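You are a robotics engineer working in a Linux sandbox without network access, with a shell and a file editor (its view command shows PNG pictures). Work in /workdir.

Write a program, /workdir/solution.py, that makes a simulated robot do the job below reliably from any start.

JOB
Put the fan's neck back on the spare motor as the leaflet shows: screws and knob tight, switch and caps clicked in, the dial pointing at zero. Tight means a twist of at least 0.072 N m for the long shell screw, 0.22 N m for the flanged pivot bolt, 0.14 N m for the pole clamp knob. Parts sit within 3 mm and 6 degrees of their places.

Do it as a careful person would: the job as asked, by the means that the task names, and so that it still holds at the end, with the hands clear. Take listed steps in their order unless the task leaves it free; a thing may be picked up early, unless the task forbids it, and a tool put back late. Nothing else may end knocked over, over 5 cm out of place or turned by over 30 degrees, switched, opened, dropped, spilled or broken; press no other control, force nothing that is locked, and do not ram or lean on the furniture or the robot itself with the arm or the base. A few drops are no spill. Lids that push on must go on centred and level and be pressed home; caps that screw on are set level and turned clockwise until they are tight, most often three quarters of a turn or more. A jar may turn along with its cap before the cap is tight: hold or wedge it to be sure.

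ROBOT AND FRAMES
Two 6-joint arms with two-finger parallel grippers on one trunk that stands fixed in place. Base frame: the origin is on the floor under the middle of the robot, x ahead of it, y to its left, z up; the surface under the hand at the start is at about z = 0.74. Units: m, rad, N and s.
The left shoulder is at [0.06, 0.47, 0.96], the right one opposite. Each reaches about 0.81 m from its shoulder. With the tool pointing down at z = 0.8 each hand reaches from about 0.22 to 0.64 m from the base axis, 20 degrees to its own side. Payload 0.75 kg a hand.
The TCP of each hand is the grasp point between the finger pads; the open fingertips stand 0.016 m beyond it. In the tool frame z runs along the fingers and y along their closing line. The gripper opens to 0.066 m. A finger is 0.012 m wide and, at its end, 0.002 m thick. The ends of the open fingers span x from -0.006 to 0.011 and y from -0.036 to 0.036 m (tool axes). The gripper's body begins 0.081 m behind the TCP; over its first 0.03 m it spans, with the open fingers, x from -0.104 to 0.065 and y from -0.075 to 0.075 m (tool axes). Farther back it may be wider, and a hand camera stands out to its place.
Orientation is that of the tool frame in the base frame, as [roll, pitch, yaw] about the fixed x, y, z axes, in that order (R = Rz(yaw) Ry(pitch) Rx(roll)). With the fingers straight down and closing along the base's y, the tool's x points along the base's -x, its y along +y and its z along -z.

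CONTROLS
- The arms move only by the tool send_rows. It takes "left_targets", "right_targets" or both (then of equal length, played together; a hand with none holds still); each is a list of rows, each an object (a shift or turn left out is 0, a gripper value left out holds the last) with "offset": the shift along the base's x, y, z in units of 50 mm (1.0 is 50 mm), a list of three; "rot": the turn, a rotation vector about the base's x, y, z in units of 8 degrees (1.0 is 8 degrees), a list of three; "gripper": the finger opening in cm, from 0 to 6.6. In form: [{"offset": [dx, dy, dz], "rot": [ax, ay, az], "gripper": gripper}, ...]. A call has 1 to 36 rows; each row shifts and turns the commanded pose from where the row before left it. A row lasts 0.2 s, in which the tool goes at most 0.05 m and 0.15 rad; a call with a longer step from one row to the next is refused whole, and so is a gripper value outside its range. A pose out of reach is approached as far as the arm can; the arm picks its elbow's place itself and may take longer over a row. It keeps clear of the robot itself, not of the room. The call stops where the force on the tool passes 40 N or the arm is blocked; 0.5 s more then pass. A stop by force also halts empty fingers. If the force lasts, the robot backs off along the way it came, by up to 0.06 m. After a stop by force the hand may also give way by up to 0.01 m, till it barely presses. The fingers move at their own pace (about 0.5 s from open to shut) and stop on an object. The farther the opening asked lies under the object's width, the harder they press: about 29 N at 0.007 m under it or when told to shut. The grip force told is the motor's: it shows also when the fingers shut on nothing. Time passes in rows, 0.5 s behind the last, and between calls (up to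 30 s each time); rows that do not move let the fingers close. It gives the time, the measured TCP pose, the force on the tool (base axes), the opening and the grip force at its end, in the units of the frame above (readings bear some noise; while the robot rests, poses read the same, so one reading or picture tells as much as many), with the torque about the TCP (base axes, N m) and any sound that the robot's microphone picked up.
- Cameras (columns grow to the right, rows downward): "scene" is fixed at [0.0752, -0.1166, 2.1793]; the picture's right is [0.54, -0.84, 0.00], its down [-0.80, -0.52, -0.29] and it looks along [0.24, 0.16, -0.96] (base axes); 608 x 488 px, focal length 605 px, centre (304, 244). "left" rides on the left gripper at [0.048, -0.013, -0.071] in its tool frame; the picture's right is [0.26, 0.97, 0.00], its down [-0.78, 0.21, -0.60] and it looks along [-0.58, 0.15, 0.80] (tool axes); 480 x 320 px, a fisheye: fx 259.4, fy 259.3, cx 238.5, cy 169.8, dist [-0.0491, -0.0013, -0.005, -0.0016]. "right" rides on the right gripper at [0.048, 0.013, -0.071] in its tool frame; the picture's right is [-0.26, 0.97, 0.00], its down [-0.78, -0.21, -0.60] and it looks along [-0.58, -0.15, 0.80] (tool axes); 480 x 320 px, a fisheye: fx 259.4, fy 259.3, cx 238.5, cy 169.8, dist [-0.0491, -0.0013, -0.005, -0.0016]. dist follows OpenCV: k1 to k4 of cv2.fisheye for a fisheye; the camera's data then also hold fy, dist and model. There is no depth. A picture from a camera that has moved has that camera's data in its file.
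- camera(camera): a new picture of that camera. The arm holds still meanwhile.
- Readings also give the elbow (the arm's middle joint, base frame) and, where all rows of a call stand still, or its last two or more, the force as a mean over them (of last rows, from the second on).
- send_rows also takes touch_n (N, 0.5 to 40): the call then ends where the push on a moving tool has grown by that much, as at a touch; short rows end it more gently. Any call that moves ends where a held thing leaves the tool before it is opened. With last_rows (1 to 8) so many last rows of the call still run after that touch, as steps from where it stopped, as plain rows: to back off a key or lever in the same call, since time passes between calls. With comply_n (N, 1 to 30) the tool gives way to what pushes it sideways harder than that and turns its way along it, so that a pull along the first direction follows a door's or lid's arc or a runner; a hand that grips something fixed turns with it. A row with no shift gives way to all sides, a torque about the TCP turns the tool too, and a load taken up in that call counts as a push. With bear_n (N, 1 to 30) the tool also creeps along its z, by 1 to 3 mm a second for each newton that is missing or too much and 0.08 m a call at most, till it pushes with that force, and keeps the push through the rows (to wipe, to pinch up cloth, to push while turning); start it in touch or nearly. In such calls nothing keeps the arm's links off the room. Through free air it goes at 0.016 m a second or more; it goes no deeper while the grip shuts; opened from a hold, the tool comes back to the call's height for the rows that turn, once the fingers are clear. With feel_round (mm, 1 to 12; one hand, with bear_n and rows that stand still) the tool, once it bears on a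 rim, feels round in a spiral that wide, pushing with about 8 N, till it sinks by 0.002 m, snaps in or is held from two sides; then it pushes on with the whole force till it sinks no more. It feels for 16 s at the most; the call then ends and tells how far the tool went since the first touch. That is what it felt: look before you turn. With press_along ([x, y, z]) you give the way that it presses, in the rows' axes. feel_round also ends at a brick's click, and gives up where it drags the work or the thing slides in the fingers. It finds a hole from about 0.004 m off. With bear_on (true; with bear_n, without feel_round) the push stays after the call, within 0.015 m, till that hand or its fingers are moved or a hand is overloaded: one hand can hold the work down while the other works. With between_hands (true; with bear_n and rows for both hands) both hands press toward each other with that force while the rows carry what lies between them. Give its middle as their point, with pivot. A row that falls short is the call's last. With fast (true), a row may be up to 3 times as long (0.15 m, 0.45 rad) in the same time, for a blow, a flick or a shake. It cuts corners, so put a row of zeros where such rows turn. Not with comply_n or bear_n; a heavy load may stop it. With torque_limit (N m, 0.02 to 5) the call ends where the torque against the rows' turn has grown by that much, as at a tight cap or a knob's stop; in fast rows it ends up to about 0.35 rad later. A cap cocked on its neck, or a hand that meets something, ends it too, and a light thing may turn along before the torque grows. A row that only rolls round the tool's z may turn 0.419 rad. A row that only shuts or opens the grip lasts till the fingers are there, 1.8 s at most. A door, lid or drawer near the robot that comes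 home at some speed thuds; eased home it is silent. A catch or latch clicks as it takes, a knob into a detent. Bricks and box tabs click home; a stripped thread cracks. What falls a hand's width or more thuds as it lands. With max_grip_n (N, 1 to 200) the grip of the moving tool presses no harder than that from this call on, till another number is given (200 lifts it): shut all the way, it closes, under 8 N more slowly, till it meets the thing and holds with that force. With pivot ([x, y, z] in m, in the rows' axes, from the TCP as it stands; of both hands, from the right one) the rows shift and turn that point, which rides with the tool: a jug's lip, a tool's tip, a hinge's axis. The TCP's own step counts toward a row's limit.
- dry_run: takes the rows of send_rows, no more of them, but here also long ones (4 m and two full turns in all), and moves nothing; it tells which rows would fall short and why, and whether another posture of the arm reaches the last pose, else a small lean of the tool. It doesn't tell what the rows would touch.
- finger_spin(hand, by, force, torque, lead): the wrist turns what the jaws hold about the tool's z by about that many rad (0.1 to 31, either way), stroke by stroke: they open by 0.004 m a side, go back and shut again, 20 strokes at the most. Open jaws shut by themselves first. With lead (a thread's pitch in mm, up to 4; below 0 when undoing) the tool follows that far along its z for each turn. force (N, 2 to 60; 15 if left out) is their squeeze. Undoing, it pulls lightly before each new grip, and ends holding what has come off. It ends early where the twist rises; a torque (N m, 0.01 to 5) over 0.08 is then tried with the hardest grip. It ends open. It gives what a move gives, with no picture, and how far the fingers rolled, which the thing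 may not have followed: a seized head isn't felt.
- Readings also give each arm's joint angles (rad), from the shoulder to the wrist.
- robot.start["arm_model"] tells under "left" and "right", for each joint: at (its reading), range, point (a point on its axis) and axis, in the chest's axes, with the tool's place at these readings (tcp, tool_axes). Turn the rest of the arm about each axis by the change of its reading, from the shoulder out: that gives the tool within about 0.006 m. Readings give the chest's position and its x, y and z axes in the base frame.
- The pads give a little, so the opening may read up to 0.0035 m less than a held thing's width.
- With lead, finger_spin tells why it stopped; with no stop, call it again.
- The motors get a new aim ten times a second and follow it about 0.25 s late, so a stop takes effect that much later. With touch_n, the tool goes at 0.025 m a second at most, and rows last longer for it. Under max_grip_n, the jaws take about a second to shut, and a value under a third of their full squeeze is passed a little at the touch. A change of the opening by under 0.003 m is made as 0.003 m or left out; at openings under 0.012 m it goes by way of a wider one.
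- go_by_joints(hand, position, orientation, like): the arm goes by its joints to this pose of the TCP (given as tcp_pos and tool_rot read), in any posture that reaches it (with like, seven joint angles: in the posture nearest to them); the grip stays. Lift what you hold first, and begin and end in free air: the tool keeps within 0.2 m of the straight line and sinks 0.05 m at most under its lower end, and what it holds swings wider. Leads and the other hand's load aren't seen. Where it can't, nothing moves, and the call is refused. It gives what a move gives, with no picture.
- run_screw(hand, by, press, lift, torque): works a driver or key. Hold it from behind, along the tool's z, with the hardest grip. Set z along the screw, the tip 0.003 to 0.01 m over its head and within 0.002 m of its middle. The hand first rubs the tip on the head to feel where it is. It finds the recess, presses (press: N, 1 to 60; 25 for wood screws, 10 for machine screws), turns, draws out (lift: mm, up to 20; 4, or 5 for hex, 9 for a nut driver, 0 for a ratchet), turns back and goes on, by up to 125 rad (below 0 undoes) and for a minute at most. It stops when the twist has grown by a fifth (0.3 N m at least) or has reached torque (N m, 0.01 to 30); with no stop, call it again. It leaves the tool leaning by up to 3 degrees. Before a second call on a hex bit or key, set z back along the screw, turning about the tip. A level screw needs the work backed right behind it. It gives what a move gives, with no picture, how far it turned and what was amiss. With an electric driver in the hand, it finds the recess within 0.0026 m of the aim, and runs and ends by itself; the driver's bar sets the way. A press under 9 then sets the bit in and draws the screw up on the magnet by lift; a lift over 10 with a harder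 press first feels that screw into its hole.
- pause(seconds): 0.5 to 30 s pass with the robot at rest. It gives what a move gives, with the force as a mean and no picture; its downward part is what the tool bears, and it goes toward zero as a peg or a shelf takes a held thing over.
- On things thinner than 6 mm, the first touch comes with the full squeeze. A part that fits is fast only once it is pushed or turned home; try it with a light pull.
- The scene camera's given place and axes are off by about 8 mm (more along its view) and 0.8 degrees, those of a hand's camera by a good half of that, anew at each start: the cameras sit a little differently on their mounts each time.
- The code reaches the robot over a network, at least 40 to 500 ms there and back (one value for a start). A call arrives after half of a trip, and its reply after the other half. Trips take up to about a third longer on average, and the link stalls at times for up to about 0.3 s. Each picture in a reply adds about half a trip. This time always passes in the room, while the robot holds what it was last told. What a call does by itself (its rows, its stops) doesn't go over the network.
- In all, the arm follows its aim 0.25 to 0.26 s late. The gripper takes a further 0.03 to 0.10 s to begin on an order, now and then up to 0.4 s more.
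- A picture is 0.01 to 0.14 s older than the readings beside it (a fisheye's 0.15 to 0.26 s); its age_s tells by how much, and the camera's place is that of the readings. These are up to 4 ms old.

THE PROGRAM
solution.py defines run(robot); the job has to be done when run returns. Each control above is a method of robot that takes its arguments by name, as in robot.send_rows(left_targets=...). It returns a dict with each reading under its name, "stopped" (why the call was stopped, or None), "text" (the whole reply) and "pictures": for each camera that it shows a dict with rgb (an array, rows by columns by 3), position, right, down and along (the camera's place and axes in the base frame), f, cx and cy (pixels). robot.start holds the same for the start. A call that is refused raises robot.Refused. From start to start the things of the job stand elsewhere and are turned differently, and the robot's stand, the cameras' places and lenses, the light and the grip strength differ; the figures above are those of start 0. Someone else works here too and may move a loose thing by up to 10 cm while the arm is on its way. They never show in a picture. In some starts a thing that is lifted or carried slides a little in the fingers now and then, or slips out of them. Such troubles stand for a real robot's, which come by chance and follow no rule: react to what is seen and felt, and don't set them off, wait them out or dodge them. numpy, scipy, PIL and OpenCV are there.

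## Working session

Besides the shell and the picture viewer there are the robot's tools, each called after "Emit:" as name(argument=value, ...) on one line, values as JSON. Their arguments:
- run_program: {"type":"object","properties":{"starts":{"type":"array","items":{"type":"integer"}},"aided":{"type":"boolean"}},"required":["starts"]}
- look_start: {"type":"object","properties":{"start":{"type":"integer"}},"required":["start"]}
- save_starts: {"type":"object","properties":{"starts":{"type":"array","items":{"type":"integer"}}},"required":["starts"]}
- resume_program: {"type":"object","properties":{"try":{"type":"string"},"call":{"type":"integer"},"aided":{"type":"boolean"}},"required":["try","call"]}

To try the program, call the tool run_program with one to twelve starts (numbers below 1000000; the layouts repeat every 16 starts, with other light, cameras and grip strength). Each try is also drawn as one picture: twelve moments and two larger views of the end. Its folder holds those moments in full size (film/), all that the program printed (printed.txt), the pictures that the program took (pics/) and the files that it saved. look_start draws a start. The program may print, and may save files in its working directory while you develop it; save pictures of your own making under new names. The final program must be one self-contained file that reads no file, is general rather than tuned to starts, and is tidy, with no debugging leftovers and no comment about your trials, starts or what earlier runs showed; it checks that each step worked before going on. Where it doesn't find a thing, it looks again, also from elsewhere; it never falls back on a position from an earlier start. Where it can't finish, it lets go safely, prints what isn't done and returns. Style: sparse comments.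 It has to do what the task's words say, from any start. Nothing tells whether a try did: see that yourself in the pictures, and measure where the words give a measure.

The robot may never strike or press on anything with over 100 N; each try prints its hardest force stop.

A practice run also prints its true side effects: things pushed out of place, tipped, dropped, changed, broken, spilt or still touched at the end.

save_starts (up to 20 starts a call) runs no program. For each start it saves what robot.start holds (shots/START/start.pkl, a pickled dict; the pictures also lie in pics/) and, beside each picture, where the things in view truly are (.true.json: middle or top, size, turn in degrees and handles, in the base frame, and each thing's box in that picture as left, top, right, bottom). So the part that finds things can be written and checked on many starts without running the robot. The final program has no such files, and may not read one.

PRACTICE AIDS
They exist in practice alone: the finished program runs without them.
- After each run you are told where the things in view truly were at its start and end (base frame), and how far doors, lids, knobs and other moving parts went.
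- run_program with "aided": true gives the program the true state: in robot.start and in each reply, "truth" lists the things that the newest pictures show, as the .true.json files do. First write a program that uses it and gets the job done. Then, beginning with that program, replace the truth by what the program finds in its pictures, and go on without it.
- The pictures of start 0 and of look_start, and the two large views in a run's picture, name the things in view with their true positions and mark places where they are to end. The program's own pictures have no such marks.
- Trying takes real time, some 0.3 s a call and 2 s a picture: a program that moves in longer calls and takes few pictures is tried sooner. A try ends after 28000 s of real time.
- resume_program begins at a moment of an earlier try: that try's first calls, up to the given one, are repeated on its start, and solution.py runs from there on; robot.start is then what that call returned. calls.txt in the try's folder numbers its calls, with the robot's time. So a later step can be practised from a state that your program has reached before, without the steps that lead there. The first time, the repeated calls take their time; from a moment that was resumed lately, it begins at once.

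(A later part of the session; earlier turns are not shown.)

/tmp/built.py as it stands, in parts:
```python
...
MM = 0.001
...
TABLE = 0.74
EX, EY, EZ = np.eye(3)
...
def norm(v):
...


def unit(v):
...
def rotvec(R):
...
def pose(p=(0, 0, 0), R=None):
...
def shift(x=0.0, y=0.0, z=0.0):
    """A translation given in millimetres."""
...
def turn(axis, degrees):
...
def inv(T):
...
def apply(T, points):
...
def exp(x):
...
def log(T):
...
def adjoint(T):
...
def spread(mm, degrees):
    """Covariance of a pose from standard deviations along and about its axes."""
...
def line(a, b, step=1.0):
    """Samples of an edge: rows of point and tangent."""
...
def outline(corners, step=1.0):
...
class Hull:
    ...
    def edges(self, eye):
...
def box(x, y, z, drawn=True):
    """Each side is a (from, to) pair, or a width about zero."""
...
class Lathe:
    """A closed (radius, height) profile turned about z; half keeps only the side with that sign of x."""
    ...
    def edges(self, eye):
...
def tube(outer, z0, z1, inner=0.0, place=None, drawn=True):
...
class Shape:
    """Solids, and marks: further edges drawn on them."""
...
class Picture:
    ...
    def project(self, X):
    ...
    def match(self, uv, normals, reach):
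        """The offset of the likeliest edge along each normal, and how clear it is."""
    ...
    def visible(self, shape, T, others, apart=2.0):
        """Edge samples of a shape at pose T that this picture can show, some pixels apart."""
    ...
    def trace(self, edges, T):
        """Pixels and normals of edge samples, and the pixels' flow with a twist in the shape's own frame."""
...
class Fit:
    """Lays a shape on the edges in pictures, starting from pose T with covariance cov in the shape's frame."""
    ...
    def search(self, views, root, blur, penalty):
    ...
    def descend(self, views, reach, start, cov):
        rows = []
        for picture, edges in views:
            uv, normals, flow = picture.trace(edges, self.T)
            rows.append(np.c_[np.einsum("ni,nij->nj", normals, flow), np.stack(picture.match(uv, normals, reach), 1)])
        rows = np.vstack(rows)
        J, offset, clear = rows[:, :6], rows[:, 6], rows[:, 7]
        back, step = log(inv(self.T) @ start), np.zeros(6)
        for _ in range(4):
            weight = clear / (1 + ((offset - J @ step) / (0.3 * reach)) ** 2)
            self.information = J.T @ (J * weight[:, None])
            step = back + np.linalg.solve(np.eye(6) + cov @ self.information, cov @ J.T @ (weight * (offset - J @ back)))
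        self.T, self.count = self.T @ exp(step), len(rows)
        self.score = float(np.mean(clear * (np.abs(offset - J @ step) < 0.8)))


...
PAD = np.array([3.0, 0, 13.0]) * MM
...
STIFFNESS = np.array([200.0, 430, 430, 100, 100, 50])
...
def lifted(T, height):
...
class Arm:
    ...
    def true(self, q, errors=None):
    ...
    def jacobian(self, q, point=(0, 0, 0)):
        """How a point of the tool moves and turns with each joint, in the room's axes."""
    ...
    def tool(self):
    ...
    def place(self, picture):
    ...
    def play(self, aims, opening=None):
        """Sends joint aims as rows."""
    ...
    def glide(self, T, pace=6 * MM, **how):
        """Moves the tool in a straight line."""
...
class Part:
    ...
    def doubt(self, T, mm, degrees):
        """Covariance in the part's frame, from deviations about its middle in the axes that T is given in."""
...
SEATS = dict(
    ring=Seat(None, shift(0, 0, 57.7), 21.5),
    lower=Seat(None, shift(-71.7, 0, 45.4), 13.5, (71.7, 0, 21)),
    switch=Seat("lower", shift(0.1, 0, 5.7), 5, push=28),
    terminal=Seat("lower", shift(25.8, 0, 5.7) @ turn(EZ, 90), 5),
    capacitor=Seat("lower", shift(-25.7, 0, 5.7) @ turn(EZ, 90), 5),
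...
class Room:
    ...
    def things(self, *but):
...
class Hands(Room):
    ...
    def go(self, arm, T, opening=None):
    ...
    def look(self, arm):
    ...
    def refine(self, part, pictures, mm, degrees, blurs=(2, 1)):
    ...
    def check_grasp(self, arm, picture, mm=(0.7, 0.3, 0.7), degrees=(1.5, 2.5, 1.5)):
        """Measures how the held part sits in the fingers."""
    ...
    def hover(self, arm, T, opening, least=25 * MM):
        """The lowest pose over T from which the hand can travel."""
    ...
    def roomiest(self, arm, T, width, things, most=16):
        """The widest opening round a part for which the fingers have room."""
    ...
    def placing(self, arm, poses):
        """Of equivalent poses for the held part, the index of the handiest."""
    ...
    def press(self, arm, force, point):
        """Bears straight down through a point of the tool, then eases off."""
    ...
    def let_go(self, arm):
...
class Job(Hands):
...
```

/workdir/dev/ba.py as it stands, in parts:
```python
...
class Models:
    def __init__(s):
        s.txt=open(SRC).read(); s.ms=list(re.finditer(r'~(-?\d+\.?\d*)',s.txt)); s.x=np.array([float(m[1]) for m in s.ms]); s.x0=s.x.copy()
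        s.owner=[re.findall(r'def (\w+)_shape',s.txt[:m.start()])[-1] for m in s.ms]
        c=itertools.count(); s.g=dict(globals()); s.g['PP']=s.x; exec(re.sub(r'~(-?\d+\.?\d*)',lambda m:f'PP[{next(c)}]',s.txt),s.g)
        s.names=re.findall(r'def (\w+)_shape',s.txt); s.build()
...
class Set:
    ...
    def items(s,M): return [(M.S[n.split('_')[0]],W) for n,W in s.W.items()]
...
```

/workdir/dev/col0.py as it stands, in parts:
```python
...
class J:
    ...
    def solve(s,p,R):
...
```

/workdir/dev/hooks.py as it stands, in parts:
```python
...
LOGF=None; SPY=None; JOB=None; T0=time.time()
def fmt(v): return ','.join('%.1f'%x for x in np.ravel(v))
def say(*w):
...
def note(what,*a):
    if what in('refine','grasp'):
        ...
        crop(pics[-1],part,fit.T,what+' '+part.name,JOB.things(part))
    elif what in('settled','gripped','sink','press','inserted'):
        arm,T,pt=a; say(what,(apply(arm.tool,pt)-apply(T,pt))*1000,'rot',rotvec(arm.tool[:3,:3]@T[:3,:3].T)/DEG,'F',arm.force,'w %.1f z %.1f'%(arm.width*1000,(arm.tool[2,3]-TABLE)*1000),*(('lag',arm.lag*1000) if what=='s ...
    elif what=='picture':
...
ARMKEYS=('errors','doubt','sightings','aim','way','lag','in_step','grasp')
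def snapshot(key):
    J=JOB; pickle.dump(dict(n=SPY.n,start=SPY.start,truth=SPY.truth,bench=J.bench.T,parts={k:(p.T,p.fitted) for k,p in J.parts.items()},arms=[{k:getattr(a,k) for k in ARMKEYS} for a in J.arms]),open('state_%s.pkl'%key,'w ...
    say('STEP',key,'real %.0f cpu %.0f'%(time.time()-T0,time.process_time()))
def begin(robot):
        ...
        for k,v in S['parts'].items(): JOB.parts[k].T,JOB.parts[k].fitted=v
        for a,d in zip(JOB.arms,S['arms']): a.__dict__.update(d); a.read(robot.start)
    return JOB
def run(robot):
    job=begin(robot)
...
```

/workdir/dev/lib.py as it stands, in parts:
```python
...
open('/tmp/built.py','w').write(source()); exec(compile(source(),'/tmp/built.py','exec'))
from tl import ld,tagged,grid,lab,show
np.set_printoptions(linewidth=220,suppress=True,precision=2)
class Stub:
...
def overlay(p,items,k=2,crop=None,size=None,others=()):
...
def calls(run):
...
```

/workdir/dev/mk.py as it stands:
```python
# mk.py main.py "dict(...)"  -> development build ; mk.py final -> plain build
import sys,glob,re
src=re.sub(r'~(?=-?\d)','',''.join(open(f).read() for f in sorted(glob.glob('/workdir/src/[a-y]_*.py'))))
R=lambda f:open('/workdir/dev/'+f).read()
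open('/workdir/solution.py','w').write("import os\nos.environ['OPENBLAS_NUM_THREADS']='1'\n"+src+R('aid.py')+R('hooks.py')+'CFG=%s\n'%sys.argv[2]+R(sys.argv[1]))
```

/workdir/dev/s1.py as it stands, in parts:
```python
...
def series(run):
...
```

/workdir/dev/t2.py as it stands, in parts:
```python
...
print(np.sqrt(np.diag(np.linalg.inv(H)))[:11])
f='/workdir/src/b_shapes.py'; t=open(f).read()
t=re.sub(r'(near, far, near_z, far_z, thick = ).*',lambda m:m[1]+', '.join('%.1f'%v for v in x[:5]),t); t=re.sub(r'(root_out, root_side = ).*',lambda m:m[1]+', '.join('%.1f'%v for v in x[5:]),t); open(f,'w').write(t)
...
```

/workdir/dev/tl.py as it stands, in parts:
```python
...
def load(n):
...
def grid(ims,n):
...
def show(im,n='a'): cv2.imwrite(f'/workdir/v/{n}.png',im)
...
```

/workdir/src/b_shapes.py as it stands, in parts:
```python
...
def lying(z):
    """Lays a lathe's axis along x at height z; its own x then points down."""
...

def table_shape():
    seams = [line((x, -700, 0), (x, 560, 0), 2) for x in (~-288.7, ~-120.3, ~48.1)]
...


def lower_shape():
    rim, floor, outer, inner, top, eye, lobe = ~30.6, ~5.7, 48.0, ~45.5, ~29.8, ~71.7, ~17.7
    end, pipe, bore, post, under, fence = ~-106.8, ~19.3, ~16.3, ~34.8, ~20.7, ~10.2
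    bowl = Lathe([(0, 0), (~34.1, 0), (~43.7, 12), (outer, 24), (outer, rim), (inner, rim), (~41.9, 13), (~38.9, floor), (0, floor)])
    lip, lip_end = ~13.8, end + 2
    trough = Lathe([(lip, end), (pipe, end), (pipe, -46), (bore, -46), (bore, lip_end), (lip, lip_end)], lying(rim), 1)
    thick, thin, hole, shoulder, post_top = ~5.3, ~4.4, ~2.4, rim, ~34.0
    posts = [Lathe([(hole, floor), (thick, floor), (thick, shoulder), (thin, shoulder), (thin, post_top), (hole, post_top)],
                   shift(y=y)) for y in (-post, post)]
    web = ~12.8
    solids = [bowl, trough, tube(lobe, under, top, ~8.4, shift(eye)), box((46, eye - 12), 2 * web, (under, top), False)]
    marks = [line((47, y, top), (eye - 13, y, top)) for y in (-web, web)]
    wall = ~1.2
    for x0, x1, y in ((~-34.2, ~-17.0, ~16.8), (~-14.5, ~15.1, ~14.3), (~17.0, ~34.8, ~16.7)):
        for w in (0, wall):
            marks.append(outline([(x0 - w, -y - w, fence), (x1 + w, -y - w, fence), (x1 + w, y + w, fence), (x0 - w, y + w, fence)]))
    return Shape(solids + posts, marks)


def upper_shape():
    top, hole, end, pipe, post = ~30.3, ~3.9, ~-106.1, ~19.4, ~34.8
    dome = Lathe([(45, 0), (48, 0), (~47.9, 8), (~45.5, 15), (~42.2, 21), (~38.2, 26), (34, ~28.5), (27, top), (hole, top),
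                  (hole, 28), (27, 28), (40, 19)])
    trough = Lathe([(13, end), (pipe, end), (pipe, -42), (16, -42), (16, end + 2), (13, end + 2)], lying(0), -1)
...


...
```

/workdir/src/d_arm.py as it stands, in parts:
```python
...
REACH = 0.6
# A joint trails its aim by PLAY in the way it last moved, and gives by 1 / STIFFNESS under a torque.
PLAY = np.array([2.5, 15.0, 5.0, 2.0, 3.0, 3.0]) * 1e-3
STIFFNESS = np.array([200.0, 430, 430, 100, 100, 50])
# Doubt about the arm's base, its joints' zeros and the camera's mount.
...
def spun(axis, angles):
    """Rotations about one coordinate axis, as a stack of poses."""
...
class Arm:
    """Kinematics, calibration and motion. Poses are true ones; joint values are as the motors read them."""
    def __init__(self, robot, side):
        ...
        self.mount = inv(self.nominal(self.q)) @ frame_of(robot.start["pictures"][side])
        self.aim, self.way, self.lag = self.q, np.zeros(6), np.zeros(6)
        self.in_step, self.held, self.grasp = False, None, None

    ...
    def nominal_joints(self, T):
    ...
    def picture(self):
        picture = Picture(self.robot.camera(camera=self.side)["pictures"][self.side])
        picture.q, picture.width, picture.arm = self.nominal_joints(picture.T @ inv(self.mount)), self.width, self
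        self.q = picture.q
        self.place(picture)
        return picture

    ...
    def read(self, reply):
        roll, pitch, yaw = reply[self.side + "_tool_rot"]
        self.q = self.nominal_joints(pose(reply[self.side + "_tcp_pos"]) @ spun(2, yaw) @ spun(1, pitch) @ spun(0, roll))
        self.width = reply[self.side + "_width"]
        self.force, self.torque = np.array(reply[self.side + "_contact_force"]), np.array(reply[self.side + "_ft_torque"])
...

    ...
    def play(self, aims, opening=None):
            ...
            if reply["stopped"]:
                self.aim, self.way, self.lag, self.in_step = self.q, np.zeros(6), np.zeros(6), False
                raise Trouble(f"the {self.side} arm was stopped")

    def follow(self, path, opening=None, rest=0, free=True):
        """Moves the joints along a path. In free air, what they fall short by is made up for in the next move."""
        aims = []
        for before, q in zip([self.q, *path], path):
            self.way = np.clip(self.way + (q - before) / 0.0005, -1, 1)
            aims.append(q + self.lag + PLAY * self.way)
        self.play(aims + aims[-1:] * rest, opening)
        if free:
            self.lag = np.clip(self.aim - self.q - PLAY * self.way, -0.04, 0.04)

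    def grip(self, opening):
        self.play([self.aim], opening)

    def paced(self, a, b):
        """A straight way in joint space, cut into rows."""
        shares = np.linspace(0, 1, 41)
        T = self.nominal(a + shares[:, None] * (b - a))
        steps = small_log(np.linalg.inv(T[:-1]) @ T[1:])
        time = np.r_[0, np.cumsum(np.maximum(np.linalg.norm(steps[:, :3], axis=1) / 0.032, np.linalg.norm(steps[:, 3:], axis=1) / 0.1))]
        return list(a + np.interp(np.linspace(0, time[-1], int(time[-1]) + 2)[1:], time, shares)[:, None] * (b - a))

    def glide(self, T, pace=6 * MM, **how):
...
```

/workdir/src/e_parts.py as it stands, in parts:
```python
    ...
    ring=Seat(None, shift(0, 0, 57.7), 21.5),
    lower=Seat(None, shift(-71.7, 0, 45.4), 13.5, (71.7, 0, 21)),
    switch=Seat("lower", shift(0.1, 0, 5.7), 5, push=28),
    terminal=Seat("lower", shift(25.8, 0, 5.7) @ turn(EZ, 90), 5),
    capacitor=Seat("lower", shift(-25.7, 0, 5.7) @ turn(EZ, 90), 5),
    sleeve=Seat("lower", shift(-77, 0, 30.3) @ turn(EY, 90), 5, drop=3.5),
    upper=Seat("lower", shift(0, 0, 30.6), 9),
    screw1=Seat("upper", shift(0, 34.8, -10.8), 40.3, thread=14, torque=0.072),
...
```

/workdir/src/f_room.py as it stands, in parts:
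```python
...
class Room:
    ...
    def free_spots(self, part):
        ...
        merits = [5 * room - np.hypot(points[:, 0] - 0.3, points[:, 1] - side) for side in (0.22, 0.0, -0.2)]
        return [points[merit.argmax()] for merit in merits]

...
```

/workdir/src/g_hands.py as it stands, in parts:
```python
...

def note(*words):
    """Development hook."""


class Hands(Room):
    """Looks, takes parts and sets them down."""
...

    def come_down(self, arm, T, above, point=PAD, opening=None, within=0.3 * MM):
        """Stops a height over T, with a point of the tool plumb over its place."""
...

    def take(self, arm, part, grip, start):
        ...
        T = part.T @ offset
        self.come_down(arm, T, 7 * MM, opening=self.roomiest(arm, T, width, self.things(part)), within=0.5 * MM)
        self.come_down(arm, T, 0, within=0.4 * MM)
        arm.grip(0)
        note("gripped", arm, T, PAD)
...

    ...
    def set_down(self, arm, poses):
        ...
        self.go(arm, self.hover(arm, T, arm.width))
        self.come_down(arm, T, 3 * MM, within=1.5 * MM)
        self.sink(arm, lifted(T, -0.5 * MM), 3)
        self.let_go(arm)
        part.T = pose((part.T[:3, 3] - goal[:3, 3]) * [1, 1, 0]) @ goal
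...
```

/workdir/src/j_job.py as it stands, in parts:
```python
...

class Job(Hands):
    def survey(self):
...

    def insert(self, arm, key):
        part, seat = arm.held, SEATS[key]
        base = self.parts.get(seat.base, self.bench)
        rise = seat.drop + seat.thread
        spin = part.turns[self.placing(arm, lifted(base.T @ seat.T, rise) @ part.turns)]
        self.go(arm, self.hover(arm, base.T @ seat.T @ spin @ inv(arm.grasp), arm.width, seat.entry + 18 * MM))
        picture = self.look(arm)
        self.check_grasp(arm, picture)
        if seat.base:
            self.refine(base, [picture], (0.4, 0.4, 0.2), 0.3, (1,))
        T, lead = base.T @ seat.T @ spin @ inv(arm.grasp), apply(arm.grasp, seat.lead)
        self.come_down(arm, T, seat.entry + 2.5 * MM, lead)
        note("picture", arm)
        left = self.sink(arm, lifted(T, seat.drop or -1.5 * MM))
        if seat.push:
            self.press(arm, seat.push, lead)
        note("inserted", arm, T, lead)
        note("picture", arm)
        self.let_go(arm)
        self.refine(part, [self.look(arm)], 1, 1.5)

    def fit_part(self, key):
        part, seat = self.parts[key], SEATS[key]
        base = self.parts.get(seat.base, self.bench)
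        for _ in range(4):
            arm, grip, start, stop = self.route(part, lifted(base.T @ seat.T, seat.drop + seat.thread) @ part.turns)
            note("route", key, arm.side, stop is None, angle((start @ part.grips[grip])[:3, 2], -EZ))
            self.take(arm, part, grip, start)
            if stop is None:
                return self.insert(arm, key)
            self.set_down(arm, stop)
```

```bash
cd /workdir/dev && export OMP_NUM_THREADS=1 OPENBLAS_NUM_THREADS=1; python - <<'E'
s=open('../src/d_arm.py').read()
s=s.replace('''        roll, pitch, yaw = reply[self.side + "_tool_rot"]
        self.q = self.nominal_joints(pose(reply[self.side + "_tcp_pos"]) @ spun(2, yaw) @ spun(1, pitch) @ spun(0, roll))
''','''        self.q = self.zeros + self.signs * np.delete(reply[self.side + "_joint angles"], 2)
''')
s=s.replace('''        picture.q, picture.width, picture.arm = self.nominal_joints(picture.T @ inv(self.mount)), self.width, self
        self.q = picture.q
''','''        picture.q, picture.width, picture.arm = self.q, self.width, self
''')
open('../src/d_arm.py','w').write(s)
E
cat > s5.py <<'E'
from s1 import *
for run in sys.argv[1:]:
  for side in('left','right'):
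    a=Arm(Stub(calls(run)[0][3]),side); print(side,a.zeros*1000,a.signs,np.array(a.links)*1000,a.shoulder*1000)
S=sum([series(r) for r in sys.argv[1:]],[])
for j in range(6):
    v=np.array([np.diff(np.vstack([d['a0'],d['A']])[:,j])[np.flatnonzero(np.abs(np.diff(np.vstack([d['a0'],d['A']]),axis=0)).max(1)>1e-6)[-1:]].sum() for d in S])*1000; e=np.array([(d['a1']-d['q1'])[j] for d in S])*1000
    free=np.array([d['F'][2]<6 for d in S]); edges=[-999,-25,-12,-6,-2,2,6,12,25,999]
    print(j,' | '.join('%d: %.1f±%.1f'%(m.sum(),e[m].mean(),e[m].std()) if (m:=(v>a)&(v<=b)&free).sum()>2 else '-' for a,b in zip(edges,edges[1:])))
E
python s5.py 008_start1 008_start17; python -c "
from lib import *
print(calls('008_start1')[0][3]['arm_model']['left'])"
```

```text
left [   -0.25 -1375.19  -195.54     0.66    -0.56    -0.98] [-1.  1.  1. -1.  1. -1.] [305.84 300.   199.73] [ 59.8 470.2 960. ]
right [    0.25 -1375.12  -195.31    -0.63    -0.66     1.05] [1. 1. 1. 1. 1. 1.] [305.86 300.03 199.73] [  59.8 -469.8  960. ]
left [   -0.08 -1375.35  -195.18     0.57    -0.85    -1.  ] [-1.  1.  1. -1.  1. -1.] [305.86 300.02 199.72] [ 60.2 470.1 960. ]
right [    0.04 -1375.01  -195.48    -0.48    -0.86     0.95] [1. 1. 1. 1. 1. 1.] [305.88 300.01 199.73] [  60.2 -469.9  960. ]
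0 6: 0.0±3.3 | 6: -2.3±1.3 | - | 12: -2.6±2.4 | 319: -0.4±3.2 | 10: 3.1±2.0 | - | 5: 1.0±2.2 | 9: 1.4±4.1
1 43: -30.7±9.4 | 22: -33.6±8.0 | 12: -36.4±4.5 | 6: -37.0±6.7 | 145: -15.1±14.6 | 52: -4.7±2.7 | 16: -3.1±3.5 | 24: -5.2±4.1 | 49: -3.7±4.9
2 7: -25.6±11.2 | 9: -19.1±8.3 | 19: -14.9±5.6 | 27: -14.5±5.7 | 248: -7.8±5.9 | 24: -3.3±6.4 | 11: -2.7±6.1 | 10: 1.2±5.2 | 14: 0.4±5.0
3 - | 11: -3.8±3.4 | 41: -4.0±3.5 | 41: -5.4±4.2 | 187: -0.7±3.5 | 37: 1.5±4.2 | 32: 1.0±3.0 | 16: 3.9±2.9 | -
4 44: -5.3±5.4 | 26: -4.8±4.2 | 45: -5.7±5.4 | 49: -3.3±4.8 | 103: -2.0±4.8 | 13: 2.3±5.2 | 36: 2.5±4.0 | 41: 1.4±5.8 | 12: 8.6±6.7
5 13: -4.3±2.9 | 19: -1.3±3.5 | 38: -4.0±5.1 | 36: -2.5±4.5 | 156: -0.2±4.4 | 41: 3.1±5.0 | 37: 2.7±5.4 | 15: 4.0±5.0 | 14: 4.1±3.7
{'at': [1.04667, 0.20385, 0.00017, 1.23534, 0.0007, 1.71863, 1.04388], 'range': [[-3.05433, 3.05433], [-1.81514, 1.22173], [0.0, 0.0], [0.03491, 3.10669], [-3.05433, 3.05433], [-1.8326, 2.19911], [-3.05433, 3.05433]], 'point': [[0.06, 0.47, -0.048], [0.06, 0.47, 0.0], [0.06, 0.47, 0.0], [0.1196, 0.3669, 0.2817], [0.2188, 0.1953, 0.308], [0.2684, 0.1094, 0.3211], [0.2675, 0.1109, 0.2164]], 'axis': [[0.0, 0.0, -1.0], [0.8658, 0.5004, 0.0], [0.0, 0.0, 0.0], [0.8658, 0.5004, 0.0], [-0.4961, 0.8583, -0.1313], [0.8658, 0.5003, -0.0007], [0.0087, -0.0136, 0.9999]], 'slides': [False, False, False, False, False, False, False], 'tcp': [0.2667, 0.1122, 0.1214], 'tool_axes': [[-1.0, 0.002, 0.008], [0.0021, 0.9999, 0.0136], [-0.0079, 0.0136, -0.9999]]}
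```

```bash
cd /workdir/dev && export OMP_NUM_THREADS=1 OPENBLAS_NUM_THREADS=1; cat >> lib.py <<'E'
def world(run,key='end'):
    """Job with the calibration of a snapshot, and all pictures of the run by call number."""
    d=glob.glob('/workdir/runs/'+run)[0]; S=pickle.load(open(f'{d}/state_{key}.pkl','rb')); job=Job(Stub(S['start'])); job.bench.T=S['bench']
    for k,v in S['parts'].items(): job.parts[k].T,job.parts[k].fitted=v
    for a,x in zip(job.arms,S['arms']): a.__dict__.update(x)
    P={}
    for n,name,k,r in calls(run):
        if name=='camera' and k['camera']!='scene':
            a=job.arms[k['camera']=='right']; a.read(last); a.robot.next=r['pictures'][a.side]; P[n]=a.picture(); P[n].truth=r.get('truth')
        elif 'clock' in r: last=r
    return job,P
def zoom(p,X,k,size=(700,700),items=(),others=()): return overlay(p,list(items),k,p.project(apply(inv(p.T),np.array(X))),size,others)
E
cat > q.py <<'E'
from lib import *
job,P=world('008_start1','switch'); l=job.parts['lower']; T=l.T
job0,_=world('008_start1','lower'); T0=job0.parts['lower'].T
ims=[zoom(P[117],apply(T,[0,0,.01]),5),zoom(P[117],apply(T,[0,0,.01]),5,items=[(l.shape,T)])]
job,P=world('008_start17','switch'); n=max(k for k in P if k<=126); T=job.parts['lower'].T
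ims+=[zoom(P[n],apply(T,[0,0,.01]),5),zoom(P[6],apply(T0,[0,0,.01]),7)]
show(grid(ims,2))
E
python q.py
```

```text
(no output)
```

View /workdir/v/a.png

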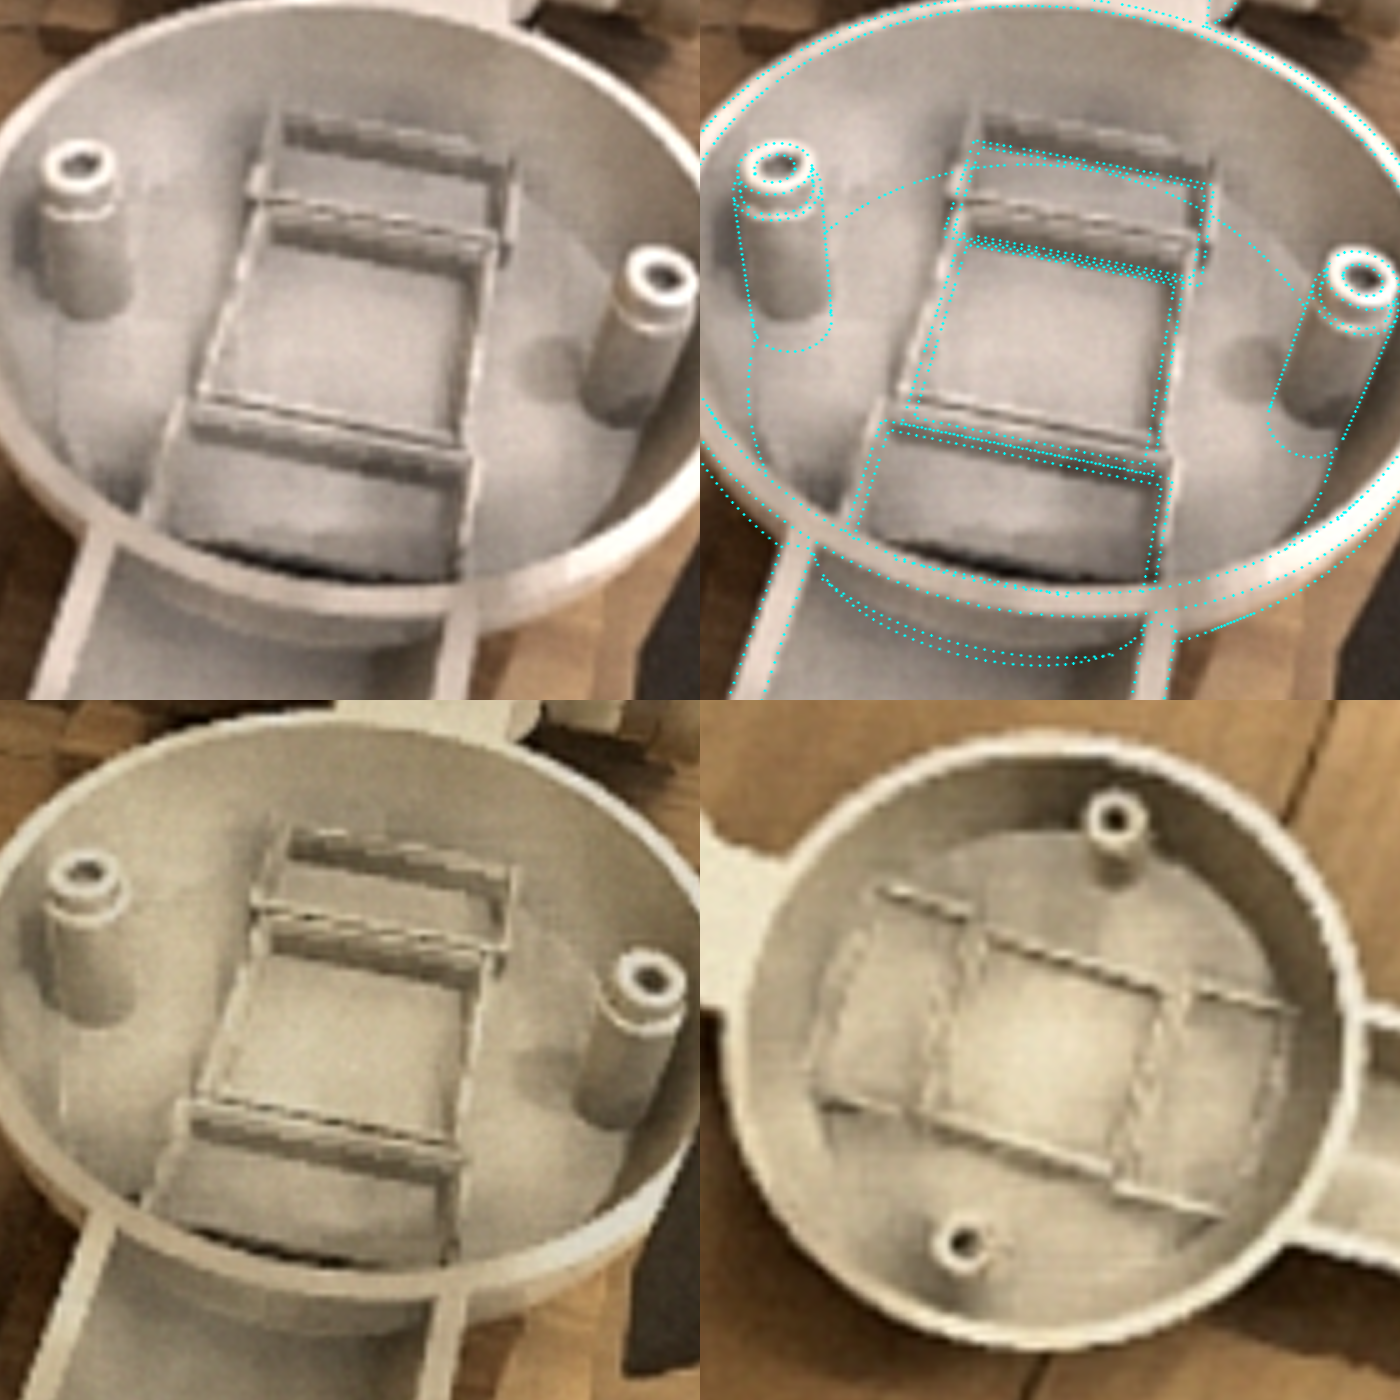

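```bash
cd /workdir/dev && export OMP_NUM_THREADS=1 OPENBLAS_NUM_THREADS=1; cat > refit.py <<'E'
# refit(name, groups, ...): groups = list of dict(T=pose, pics=[...], others=[(shape,T)], sig=(mm3,deg3)); fits '~' numbers of name_shape in src/b_shapes.py (or a_geom)
from lib import *
from scipy.spatial import cKDTree
def refit(name,groups,iters=4,write=False,prior=1.5,reaches=(3,2,1.5,1.5,1.5,1.5)):
    F='/workdir/src/b_shapes.py'; src=open(F).read(); m=re.search(r'def %s_shape\(\):.*?\n\n\n'%name,src,re.S); txt=m.group(0)
    pat=r'~(-?\d+\.?\d*)'; x0=np.array([float(v) for v in re.findall(pat,txt)]); x=x0.copy()
    def text(x,f='%.5f',t=''):
        it=iter(x); return re.sub(pat,lambda _:t+f%next(it),txt)
    def build(x):
        g=dict(globals()); exec(text(x),g); return g[name+'_shape']()
    for g in groups: g['T0']=g['T']
    n=len(x)
    for it in range(iters):
        sh=build(x); P=[build(x+0.05*e) for e in np.eye(n)]; N=n+6*len(groups); H=np.zeros((N,N)); b=np.zeros(N); reach=reaches[it]; sc=[]
        H[:n,:n]=np.eye(n)/prior**2; b[:n]=(x0-x)/prior**2
        for gi,g in enumerate(groups):
            sl=np.r_[np.arange(n),n+6*gi+np.arange(6)]; T=g['T']
            A=adjoint(inv(T)@pose(apply(T,sh.middle))); W=np.linalg.inv(A@spread(*g.get('sig',(3,3)))@A.T); H[np.ix_(sl[n:],sl[n:])]+=W; b[sl[n:]]+=W@log(inv(T)@g['T0'])
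            for p in g['pics']:
                E=p.visible(sh,T,g.get('others',[]))
                if len(E)<10: continue
                uv,nr,fl=p.trace(E,T); off,cl=p.match(uv,nr,reach); Jp=np.einsum('ni,nij->nj',nr,fl); eye=(inv(T)@p.T)[:3,3]; Jx=[]
                key=lambda e:np.c_[e[:,:3]*1000,1.5*(e[:,3:,None]*e[:,None,3:]).reshape(-1,9)]
                for s in P:
                    E2=s.edges(eye); _,j=cKDTree(key(E2)).query(key(E)); d=E2[j,:3]-E[:,:3]; t=unit(E2[j,3:]*np.sign((E2[j,3:]*E[:,3:]).sum(1))[:,None]+E[:,3:]); d-=t*(d*t).sum(1)[:,None]; d[np.linalg.norm(d,axis=1)>0.00016]=0
                    Jx.append((Jp[:,:3]*d).sum(1)/0.05)
                J=np.c_[np.array(Jx).T.reshape(len(E),n),Jp,Jp]; w=cl/(1+(off/(0.35*reach))**2); h=J.T@(J*w[:,None]); r=J.T@(w*off)
                A=adjoint(inv(T)@p.T); h[-6:,-6:]+=np.linalg.inv(A@spread(0.25,0.06)@A.T); K=h[:-6,-6:]@np.linalg.inv(h[-6:,-6:])
                H[np.ix_(sl,sl)]+=h[:-6,:-6]-K@h[-6:,:-6]; b[sl]+=r[:-6]-K@r[-6:]; sc+=list(cl*(np.abs(off)<0.8))
        d=np.linalg.solve(H,b); x+=d[:n]
        for gi,g in enumerate(groups): g['T']=g['T']@exp(d[n+6*gi:n+6*gi+6])
        print(name,it,'score %.3f'%np.mean(sc),len(sc))
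    sd=np.sqrt(np.diag(np.linalg.inv(H))[:n]); print(' '.join('%.1f>%.1f(%.1f)'%t for t in zip(x0,x,sd)))
    if write: open(F,'w').write(src.replace(txt,text(x,'%.1f','~')))
    return build(x)
E
python - <<'E'
s=open('../src/b_shapes.py').read()
a=s.index('def lower_shape'); b=s.index('def upper_shape')
s=s[:a]+'''def lower_shape():
    rim, floor, outer, inner, top, eye, lobe = ~30.3, ~10.0, ~48.0, ~45.5, ~29.8, ~71.7, ~17.7
    end, pipe, bore, post, under, fence = ~-106.8, ~19.3, ~16.3, ~34.8, ~20.7, ~15.5
    bowl = Lathe([(0, 0), (~34.1, 0), (~43.7, 12), (outer, 24), (outer, rim), (inner, rim), (44, 20), (~38.5, floor), (0, floor)])
    lip, lip_end = ~13.8, end + 2
    trough = Lathe([(lip, end), (pipe, end), (pipe, -44), (bore, -44), (bore, lip_end), (lip, lip_end)], lying(rim), 1)
    thick, thin, hole, shoulder, post_top = ~5.3, ~4.4, ~2.4, rim, ~34.0
    posts = [Lathe([(hole, floor), (thick, floor), (thick, shoulder), (thin, shoulder), (thin, post_top), (hole, post_top)],
                   shift(y=y)) for y in (-post, post)]
    web = ~12.8
    solids = [bowl, trough, tube(lobe, under, top, ~8.4, shift(eye)), box((46, eye - 12), 2 * web, (under, top), False)]
    marks = [line((47, y, top), (eye - 13, y, top)) for y in (-web, web)]
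    wall, square, apart, length, width = ~1.2, ~14.8, ~26.0, ~7.8, ~16.8
    for x, a, b in ((-apart, length, width), (0, square, square), (apart, length, width)):
        for s in (1, -1):
            solids.append(box((x + s * a, x + s * (a + wall)), 2 * b, (floor, fence), False))
            solids.append(box((x - a - wall, x + a + wall), (s * b, s * (b + wall)), (floor, fence), False))
        for w, z in ((0, floor), (0, fence), (wall, fence)):
            marks.append(outline([(x - a - w, -b - w, z), (x + a + w, -b - w, z), (x + a + w, b + w, z), (x - a - w, b + w, z)]))
    return Shape(solids + posts, marks)


'''+s[b:]
a=s.index('def table_shape'); b=s.index('def lower_shape'); s=s[:a]+s[b:]
open('../src/b_shapes.py','w').write(s)
E
grep -n "lower shell\|STEP" ../runs/008_start17/log.txt | cut -c1-60 | head -12
cat > q.py <<'E'
from refit import *
G=[]
for run in('008_start1','008_start17'):
    log_=open(f'/workdir/runs/{run}/log.txt').read(); N=[int(x) for x in re.findall(r'^(\d+) \S+ (?:refine|grasp) lower',log_,re.M)]
    job,P=world(run); j0,_=world(run,'lower'); j1,_=world(run,'switch')
    G.append(dict(T=j0.parts['lower'].T,pics=[P[n] for n in P if n<13 or n==N[0]],others=j0.things(j0.parts['lower']),sig=((3,3,.05),(.05,.05,3))))
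    G.append(dict(T=j1.parts['lower'].T,pics=[P[n] for n in P if N[3]<=n<=N[3]+3],others=j1.things(j1.parts['lower']),sig=(1,.5)))
    p=P[N[1]]; l=job.parts['lower']; T=lifted(G[-2]['T'],0.04); T=max((Fit(l.shape,lifted(T,h/1000),l.doubt(T,2,1),[p],[],(4,2,1)) for h in range(-6,30,4)),key=lambda f:f.score).T
    G.append(dict(T=T,pics=[p],sig=(2,2)))
sh=refit('lower',G,6,True)
for g in G: print((inv(job.bench.T)@g['T'])[:3,3]*1000)
g=G[1]; show(grid([zoom(g['pics'][0],apply(g['T'],[0,0,.01]),3.5,items=[(sh,g['T'])]) for g in (G[1],G[5])],2))
E
time python q.py
```

```text
23:23 60s STEP ring real 41 cpu 5
111:83 144s STEP lower real 104 cpu 7
114:85 148s refine lower shell n 1832 score 0.49 moved -0.9,
135:103 167s grasp lower shell n 1422 score 0.41 moved 0.2,0
137:105 170s grasp lower shell n 1403 score 0.41 moved -0.0,
167:126 194s refine lower shell n 1708 score 0.47 moved -0.5
168:126 194s STEP switch real 140 cpu 8
190:143 216s refine lower shell n 1256 score 0.42 moved 0.0,
224:166 242s STEP terminal real 177 cpu 9
249:186 270s refine lower shell n 923 score 0.58 moved -0.1,
270:202 288s STEP capacitor real 214 cpu 10
325:246 360s refine lower shell n 1087 score 0.55 moved -0.3
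lower 0 score 0.400 18116
lower 1 score 0.472 18092
lower 2 score 0.503 18100
lower 3 score 0.512 18139
lower 4 score 0.514 18187
lower 5 score 0.516 18235
30.3>29.4(0.1) 10.0>8.8(0.2) 48.0>49.0(0.0) 45.5>45.9(0.0) 29.8>29.0(0.2) 71.7>71.6(0.2) 17.7>17.9(0.1) -106.8>-107.3(0.1) 19.3>19.5(0.0) 16.3>16.5(0.0) 34.8>35.1(0.0) 20.7>20.4(0.4) 15.5>14.3(0.2) 34.1>33.2(0.7) 43.7>44.4(0.2) 38.5>39.1(0.1) 13.8>13.0(0.1) 5.3>5.2(0.0) 4.4>4.4(0.1) 2.4>2.2(0.1) 34.0>32.9(0.2) 12.8>12.9(0.1) 8.4>8.4(0.1) 1.2>0.9(0.0) 14.8>15.3(0.0) 26.0>26.6(0.0) 7.8>8.0(0.0) 16.8>17.5(0.0)
[-100.41  166.62    0.01]
[-71.22   0.15  46.58]
[-101.08  166.16   46.77]
[-100.55  167.61    0.01]
[-71.33   0.17  46.56]
[-103.61  168.19   36.67]
real	0m16.218s
user	0m15.213s
sys	0m0.628s
```

View /workdir/v/a.png

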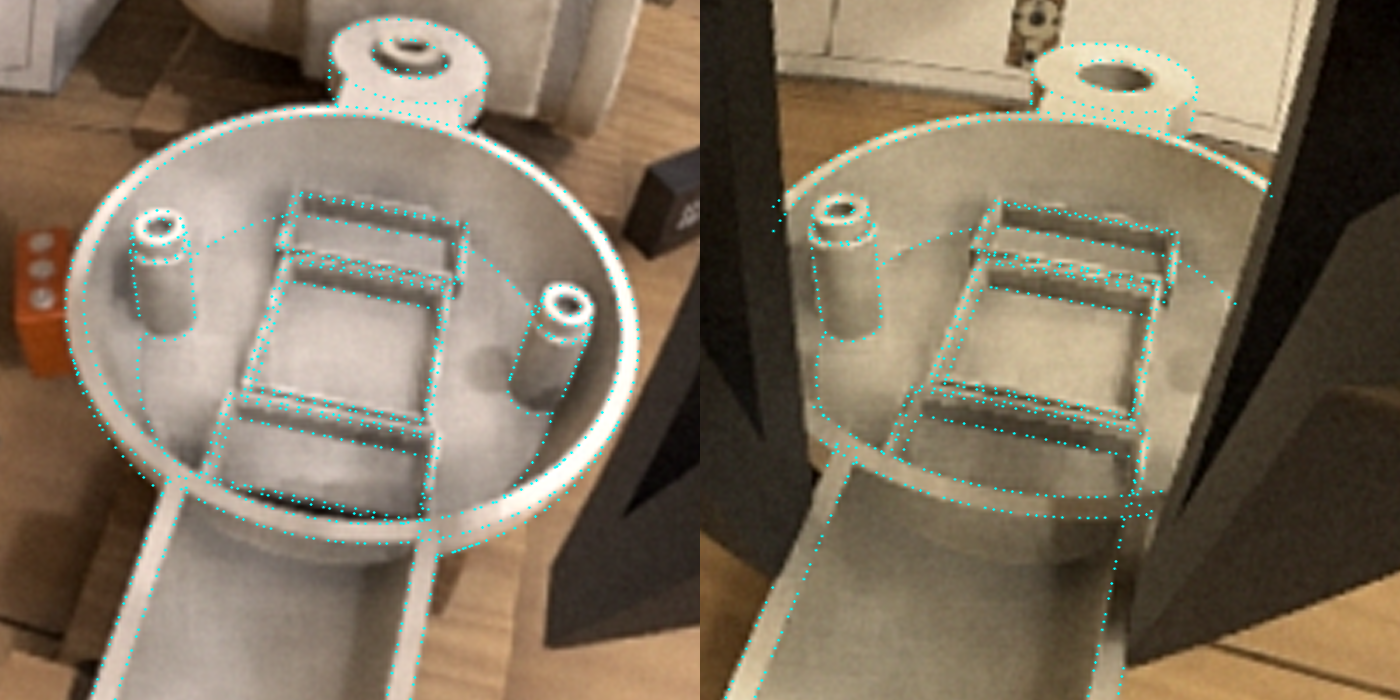

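```bash
cd /workdir/dev && export OMP_NUM_THREADS=1 OPENBLAS_NUM_THREADS=1; cat > ed.py <<'E'
import re
def sub(f,a,b,cnt=1):
    f='/workdir/'+(f if '/' in f else __import__('glob').glob('/workdir/src/'+f+'_*')[0][9:]); s=open(f).read(); assert a in s,('missing',a[:60]); open(f,'w').write(s.replace(a,b) if cnt==0 else s.replace(a,b,cnt))
def put(f,name,text):
    """Replaces the def/class of that name (at the indentation of text)."""
    f='/workdir/'+(f if '/' in f else __import__('glob').glob('/workdir/src/'+f+'_*')[0][9:]); s=open(f).read()
    m=re.search(r'^( *)(def|class) %s\b.*\n(?:(?:\1 .*)?\n)*'%name,s,re.M); assert m,name
    old=m.group(0); tail=old[len(old.rstrip('\n')):]
    open(f,'w').write(s[:m.start()]+(text.strip('\n')+tail if text.strip() else '')+s[m.end():])
E
python - <<'E'
from ed import *
import re
s=open('../src/b_shapes.py').read(); print(re.search(r'def lower_shape.*?lip,',s,re.S).group(0))
sub('b','~29.4, ~8.8, ~49.0, ~45.9, ~29.0, ~71.6','~29.9, ~9.5, ~48.8, ~45.8, ~29.5, ~71.7')
sub('b','~20.4, ~14.3','~20.5, ~14.9'); sub('b','~32.9','~33.4')
sub('d','''# A joint trails its aim by PLAY in the way it last moved, and gives by 1 / STIFFNESS under a torque.
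PLAY = np.array([2.5, 15.0, 5.0, 2.0, 3.0, 3.0]) * 1e-3
''','''# A joint hangs by SAG, trails its aim by PLAY in the way it last moved, and gives by 1 / STIFFNESS under a torque.
SAG = np.array([0, 19.0, 8.0, 0, 1.0, 0]) * 1e-3
PLAY = np.array([2.5, 15.0, 6.0, 3.0, 3.5, 3.0]) * 1e-3
TICK = 1.6e-3
''')
sub('d','self.aim, self.way, self.lag = self.q, np.zeros(6), np.zeros(6)\n','self.aim, self.way, self.lag = self.q, np.zeros(6), -SAG\n')
put('d','follow','''
    def follow(self, path, opening=None, rest=0, free=True):
        """Moves the joints along a path. In free air, what they fall short by is made up for in later moves."""
        aims, start = [], self.q
        for before, q in zip([start, *path], path):
            self.way = np.clip(self.way + (q - before) / 0.0005, -1, 1)
            aims.append(q + self.lag + PLAY * self.way)
        self.play(aims + aims[-1:] * rest, opening)
        if free:
            short = (path[-1] - self.q) * (np.abs(self.q - start) > 0.006)
            self.lag = np.clip(self.lag + 0.2 * short, -SAG - PLAY, -SAG + PLAY)

    def nudge(self, step, relax=False):
        """A small step of some joints; one that sticks gets a further tick each time. Relaxed, the others don't creep."""
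        way = np.sign(step)
        change = way * np.maximum(way * (self.q + step + self.lag + 0.85 * PLAY * way - self.aim), TICK)
        if relax:
            change = np.where(way, change, self.q + self.lag - self.aim)
        self.way = np.where(way, way, self.way * (not relax))
        self.play([self.aim + change * share for share in ((0.5, 0.85, 1) if np.abs(change).max() > 0.013 else (1,))])
''')
put('d','settle','''
    def settle(self, T, point=PAD, within=0.45 * MM, tries=9):
        """Sets the wrist so that the shoulder alone, in going down, takes a point of the tool to its place in T."""
        for left in range(tries, -1, -1):
            miss = apply(T, point) - apply(self.tool, point)
            twist = rotvec(T[:3, :3] @ self.tool[:3, :3].T)[2]
            J, joints = self.jacobian(self.q, point)[[0, 1, 2, 5]], [1, 3, 4, 5]
            step, A = np.zeros(6), J[:, joints]
            step[joints] = np.linalg.solve(A.T @ A + 0.01 ** 2 * np.eye(4), A.T @ np.r_[miss, twist])
            off = np.abs(step) * np.r_[0, 0, 0, np.linalg.norm(J[:2, 3:5], axis=0), 0.045]
            if off.max() < within or not left:
                return off.max()
            step *= off >= within
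            if 0 < abs(step[3]) < 0.005:
                step[0], step[3] = step[3] * (J[:2, 3] @ J[:2, 0]) / (J[:2, 0] @ J[:2, 0]), 0
            self.nudge(step, relax=True)

    def height(self, T, point=PAD):
        return (apply(self.tool, point) - apply(T, point))[2]

    def bears(self):
        return self.force[2] > 8

    def dip(self, T, point=PAD):
        """Lowers the tool by the shoulder till it bears or is down at T; tells how far above T it is then."""
        for _ in range(14):
            left = self.height(T, point)
            if left < 0.6 * MM or self.bears():
                break
            self.nudge(np.eye(6)[1] * min(left, 3 * MM) / -self.jacobian(self.q, point)[2, 1])
            note("sink", self, T, point)
        return self.height(T, point)
''')
sub('d','self.aim, self.way, self.lag, self.in_step = self.q, np.zeros(6), np.zeros(6), False','self.aim, self.way, self.in_step = self.q, np.zeros(6), False')
sub('f','return [points[merit.argmax()] for merit in merits]','return [np.r_[points[merit.argmax(), :2], TABLE] for merit in merits]')
put('g','come_down','''
    def come_down(self, arm, T, above, point=PAD, opening=None, within=0.45 * MM):
        """Stops a height over T, from where a dip takes a point of the tool to its place."""
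        q = arm.joints(T)
        before = arm.true(q + np.eye(6)[1] * above / arm.jacobian(q, point)[2, 1])
        if arm.height(before) > 12 * MM:
            arm.glide(lifted(before, 8 * MM), 12 * MM, opening=opening)
        arm.glide(before, 3 * MM, opening=opening)
        arm.settle(T, point, within)
        note("settled", arm, T, point)
''')
sub('g','''        self.come_down(arm, T, 7 * MM, opening=self.roomiest(arm, T, width, self.things(part)), within=0.5 * MM)
        self.come_down(arm, T, 0, within=0.4 * MM)
''','''        self.come_down(arm, T, 5 * MM, opening=self.roomiest(arm, T, width, self.things(part)), within=0.7 * MM)
        arm.dip(T)
''')
put('g','sink','''
    def sink(self, arm, depth, point=PAD, pace=4 * MM):
        """Lowers the tool straight by a depth, or till it bears."""
        T = lifted(arm.tool, -depth)
        for _ in range(20):
            left = arm.height(T)
            if left < 4 * MM or arm.bears():
                break
            arm.glide(lifted(T, max(left - pace, 2 * MM)), 2 * MM, free=False)
            note("sink", arm, T, PAD)
        return arm.dip(T, point)
''')
sub('g','''        self.come_down(arm, T, 3 * MM, within=1.5 * MM)
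        self.sink(arm, lifted(T, -0.5 * MM), 3)
''','''        self.come_down(arm, T, 4 * MM, within=3 * MM)
        arm.dip(lifted(T, -0.5 * MM))
''')
sub('e','shift(-71.7, 0, 45.4), 13.5, (71.7, 0, 21)','shift(-71.7, 0, 46), 13, (71.7, 0, 20.5)')
sub('e','shift(0.1, 0, 5.7)','shift(0, 0, 9.7)'); sub('e','shift(25.8, 0, 5.7)','shift(26.5, 0, 9.7)'); sub('e','shift(-25.7, 0, 5.7)','shift(-26.5, 0, 9.7)')
sub('e','shift(-77, 0, 30.3) @ turn(EY, 90), 5, drop=3.5','shift(-77, 0, 29.6) @ turn(EY, 90), 16, drop=5'); sub('e','shift(0, 0, 30.6), 9','shift(0, 0, 30), 13')
put('j','insert','''
    def insert(self, arm, key):
        part, seat = arm.held, SEATS[key]
        base = self.parts.get(seat.base, self.bench)
        rise = seat.drop + seat.thread
        spin = part.turns[self.placing(arm, lifted(base.T @ seat.T, rise) @ part.turns)]
        self.go(arm, self.hover(arm, base.T @ seat.T @ spin @ inv(arm.grasp), arm.width, seat.entry + 18 * MM))
        for aside in PECKS:
            picture = self.look(arm)
            self.check_grasp(arm, picture)
            if seat.base:
                self.refine(base, [picture], (0.4, 0.4, 0.2), 0.3, (1,))
            T, lead = pose(aside) @ base.T @ seat.T @ spin @ inv(arm.grasp), apply(arm.grasp, seat.lead)
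            self.come_down(arm, lifted(T, seat.entry), 3.5 * MM, lead)
            note("picture", arm)
            arm.dip(lifted(T, seat.entry - 2.5 * MM), lead)
            self.sink(arm, arm.height(T, lead) - (seat.drop or -1.5 * MM), lead)
            note("inserted", arm, T, lead)
            note("picture", arm)
            if arm.height(T, lead) < seat.entry - 3 * MM or seat.push:
                break
            arm.glide(lifted(T, seat.entry + 5 * MM))
        if seat.push:
            self.press(arm, seat.push, lead)
            note("inserted", arm, T, lead)
        if seat.thread:
            return
        self.let_go(arm)
        part.T = base.T @ seat.T @ spin
        self.refine(part, [self.look(arm)], 1, 1.5)
''')
sub('j','class Job(Hands):','''PECKS = [np.zeros(3)] * 2 + [turn(EZ, a)[:3, 0] * r * MM for r, step in ((1.2, 90), (2.2, 60)) for a in range(0, 360, step)]


class Job(Hands):''')
sub('dev/hooks.py',"arm,T,pt=a; say(what,(apply(arm.tool,pt)-apply(T,pt))*1000,","""arm,T,pt=a; d=apply(arm.tool,pt)-apply(T,pt); j=arm.jacobian(arm.q,pt)[:3,1]
        if what=='settled': d[:2]-=j[:2]/j[2]*d[2]
        if what in('sink','press'): return print('   %s %s Fz%.0f;'%(what[0],fmt(d*1000) if what=='sink' else '%.1f'%((arm.tool[2,3]-TABLE)*1000),arm.force[2]),end='',file=LOGF)
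        say(what,d*1000,""")
sub('dev/hooks.py',",*(('lag',arm.lag*1000) if what=='settled' else ()))",")")
sub('dev/hooks.py',"arms=[{k:getattr(a,k) for k in ARMKEYS} for a in J.arms])","arms=[{k:getattr(a,k) for k in ARMKEYS} for a in J.arms],held=[[k for k,p in J.parts.items() if p is a.held] for a in J.arms])")
sub('dev/hooks.py',"a.__dict__.update(d); a.read(robot.start)\n","a.__dict__.update(d); a.read(robot.start)\n        for a,h in zip(JOB.arms,S['held']): a.held=JOB.parts[h[0]] if h else None\n")
sub('g','''def note(*words):
    """Development hook."""


''','')
sub('dev/lib.py',"from tl import","def note(*a): pass\nfrom tl import")
E
python mk.py m_aided.py "dict(extra=1,steps=['ring','lower','switch','terminal','capacitor','sleeve','upper','screw1'])"; python t3.py 1
```

```text
def lower_shape():
    rim, floor, outer, inner, top, eye, lobe = ~29.4, ~8.8, ~49.0, ~45.9, ~29.0, ~71.6, ~17.9
    end, pipe, bore, post, under, fence = ~-107.3, ~19.5, ~16.5, ~35.1, ~20.4, ~14.3
    bowl = Lathe([(0, 0), (~33.2, 0), (~44.4, 12), (outer, 24), (outer, rim), (inner, rim), (44, 20), (~39.1, floor), (0, floor)])
    lip,
1 ring:R0/0L0/0 lowe:L0/0 swit:L23/23 term:L8/8 capa:R45/45L0/0 slee:L15/15 uppe:L0/0 scre:L38/38 scre:R30/30 wash:L8/8 bolt:R4/4L34/38 bush:L23/23 cap:R8/8L0/0 knob:R38/38 dial:R0/0L0/0 7.9s
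```

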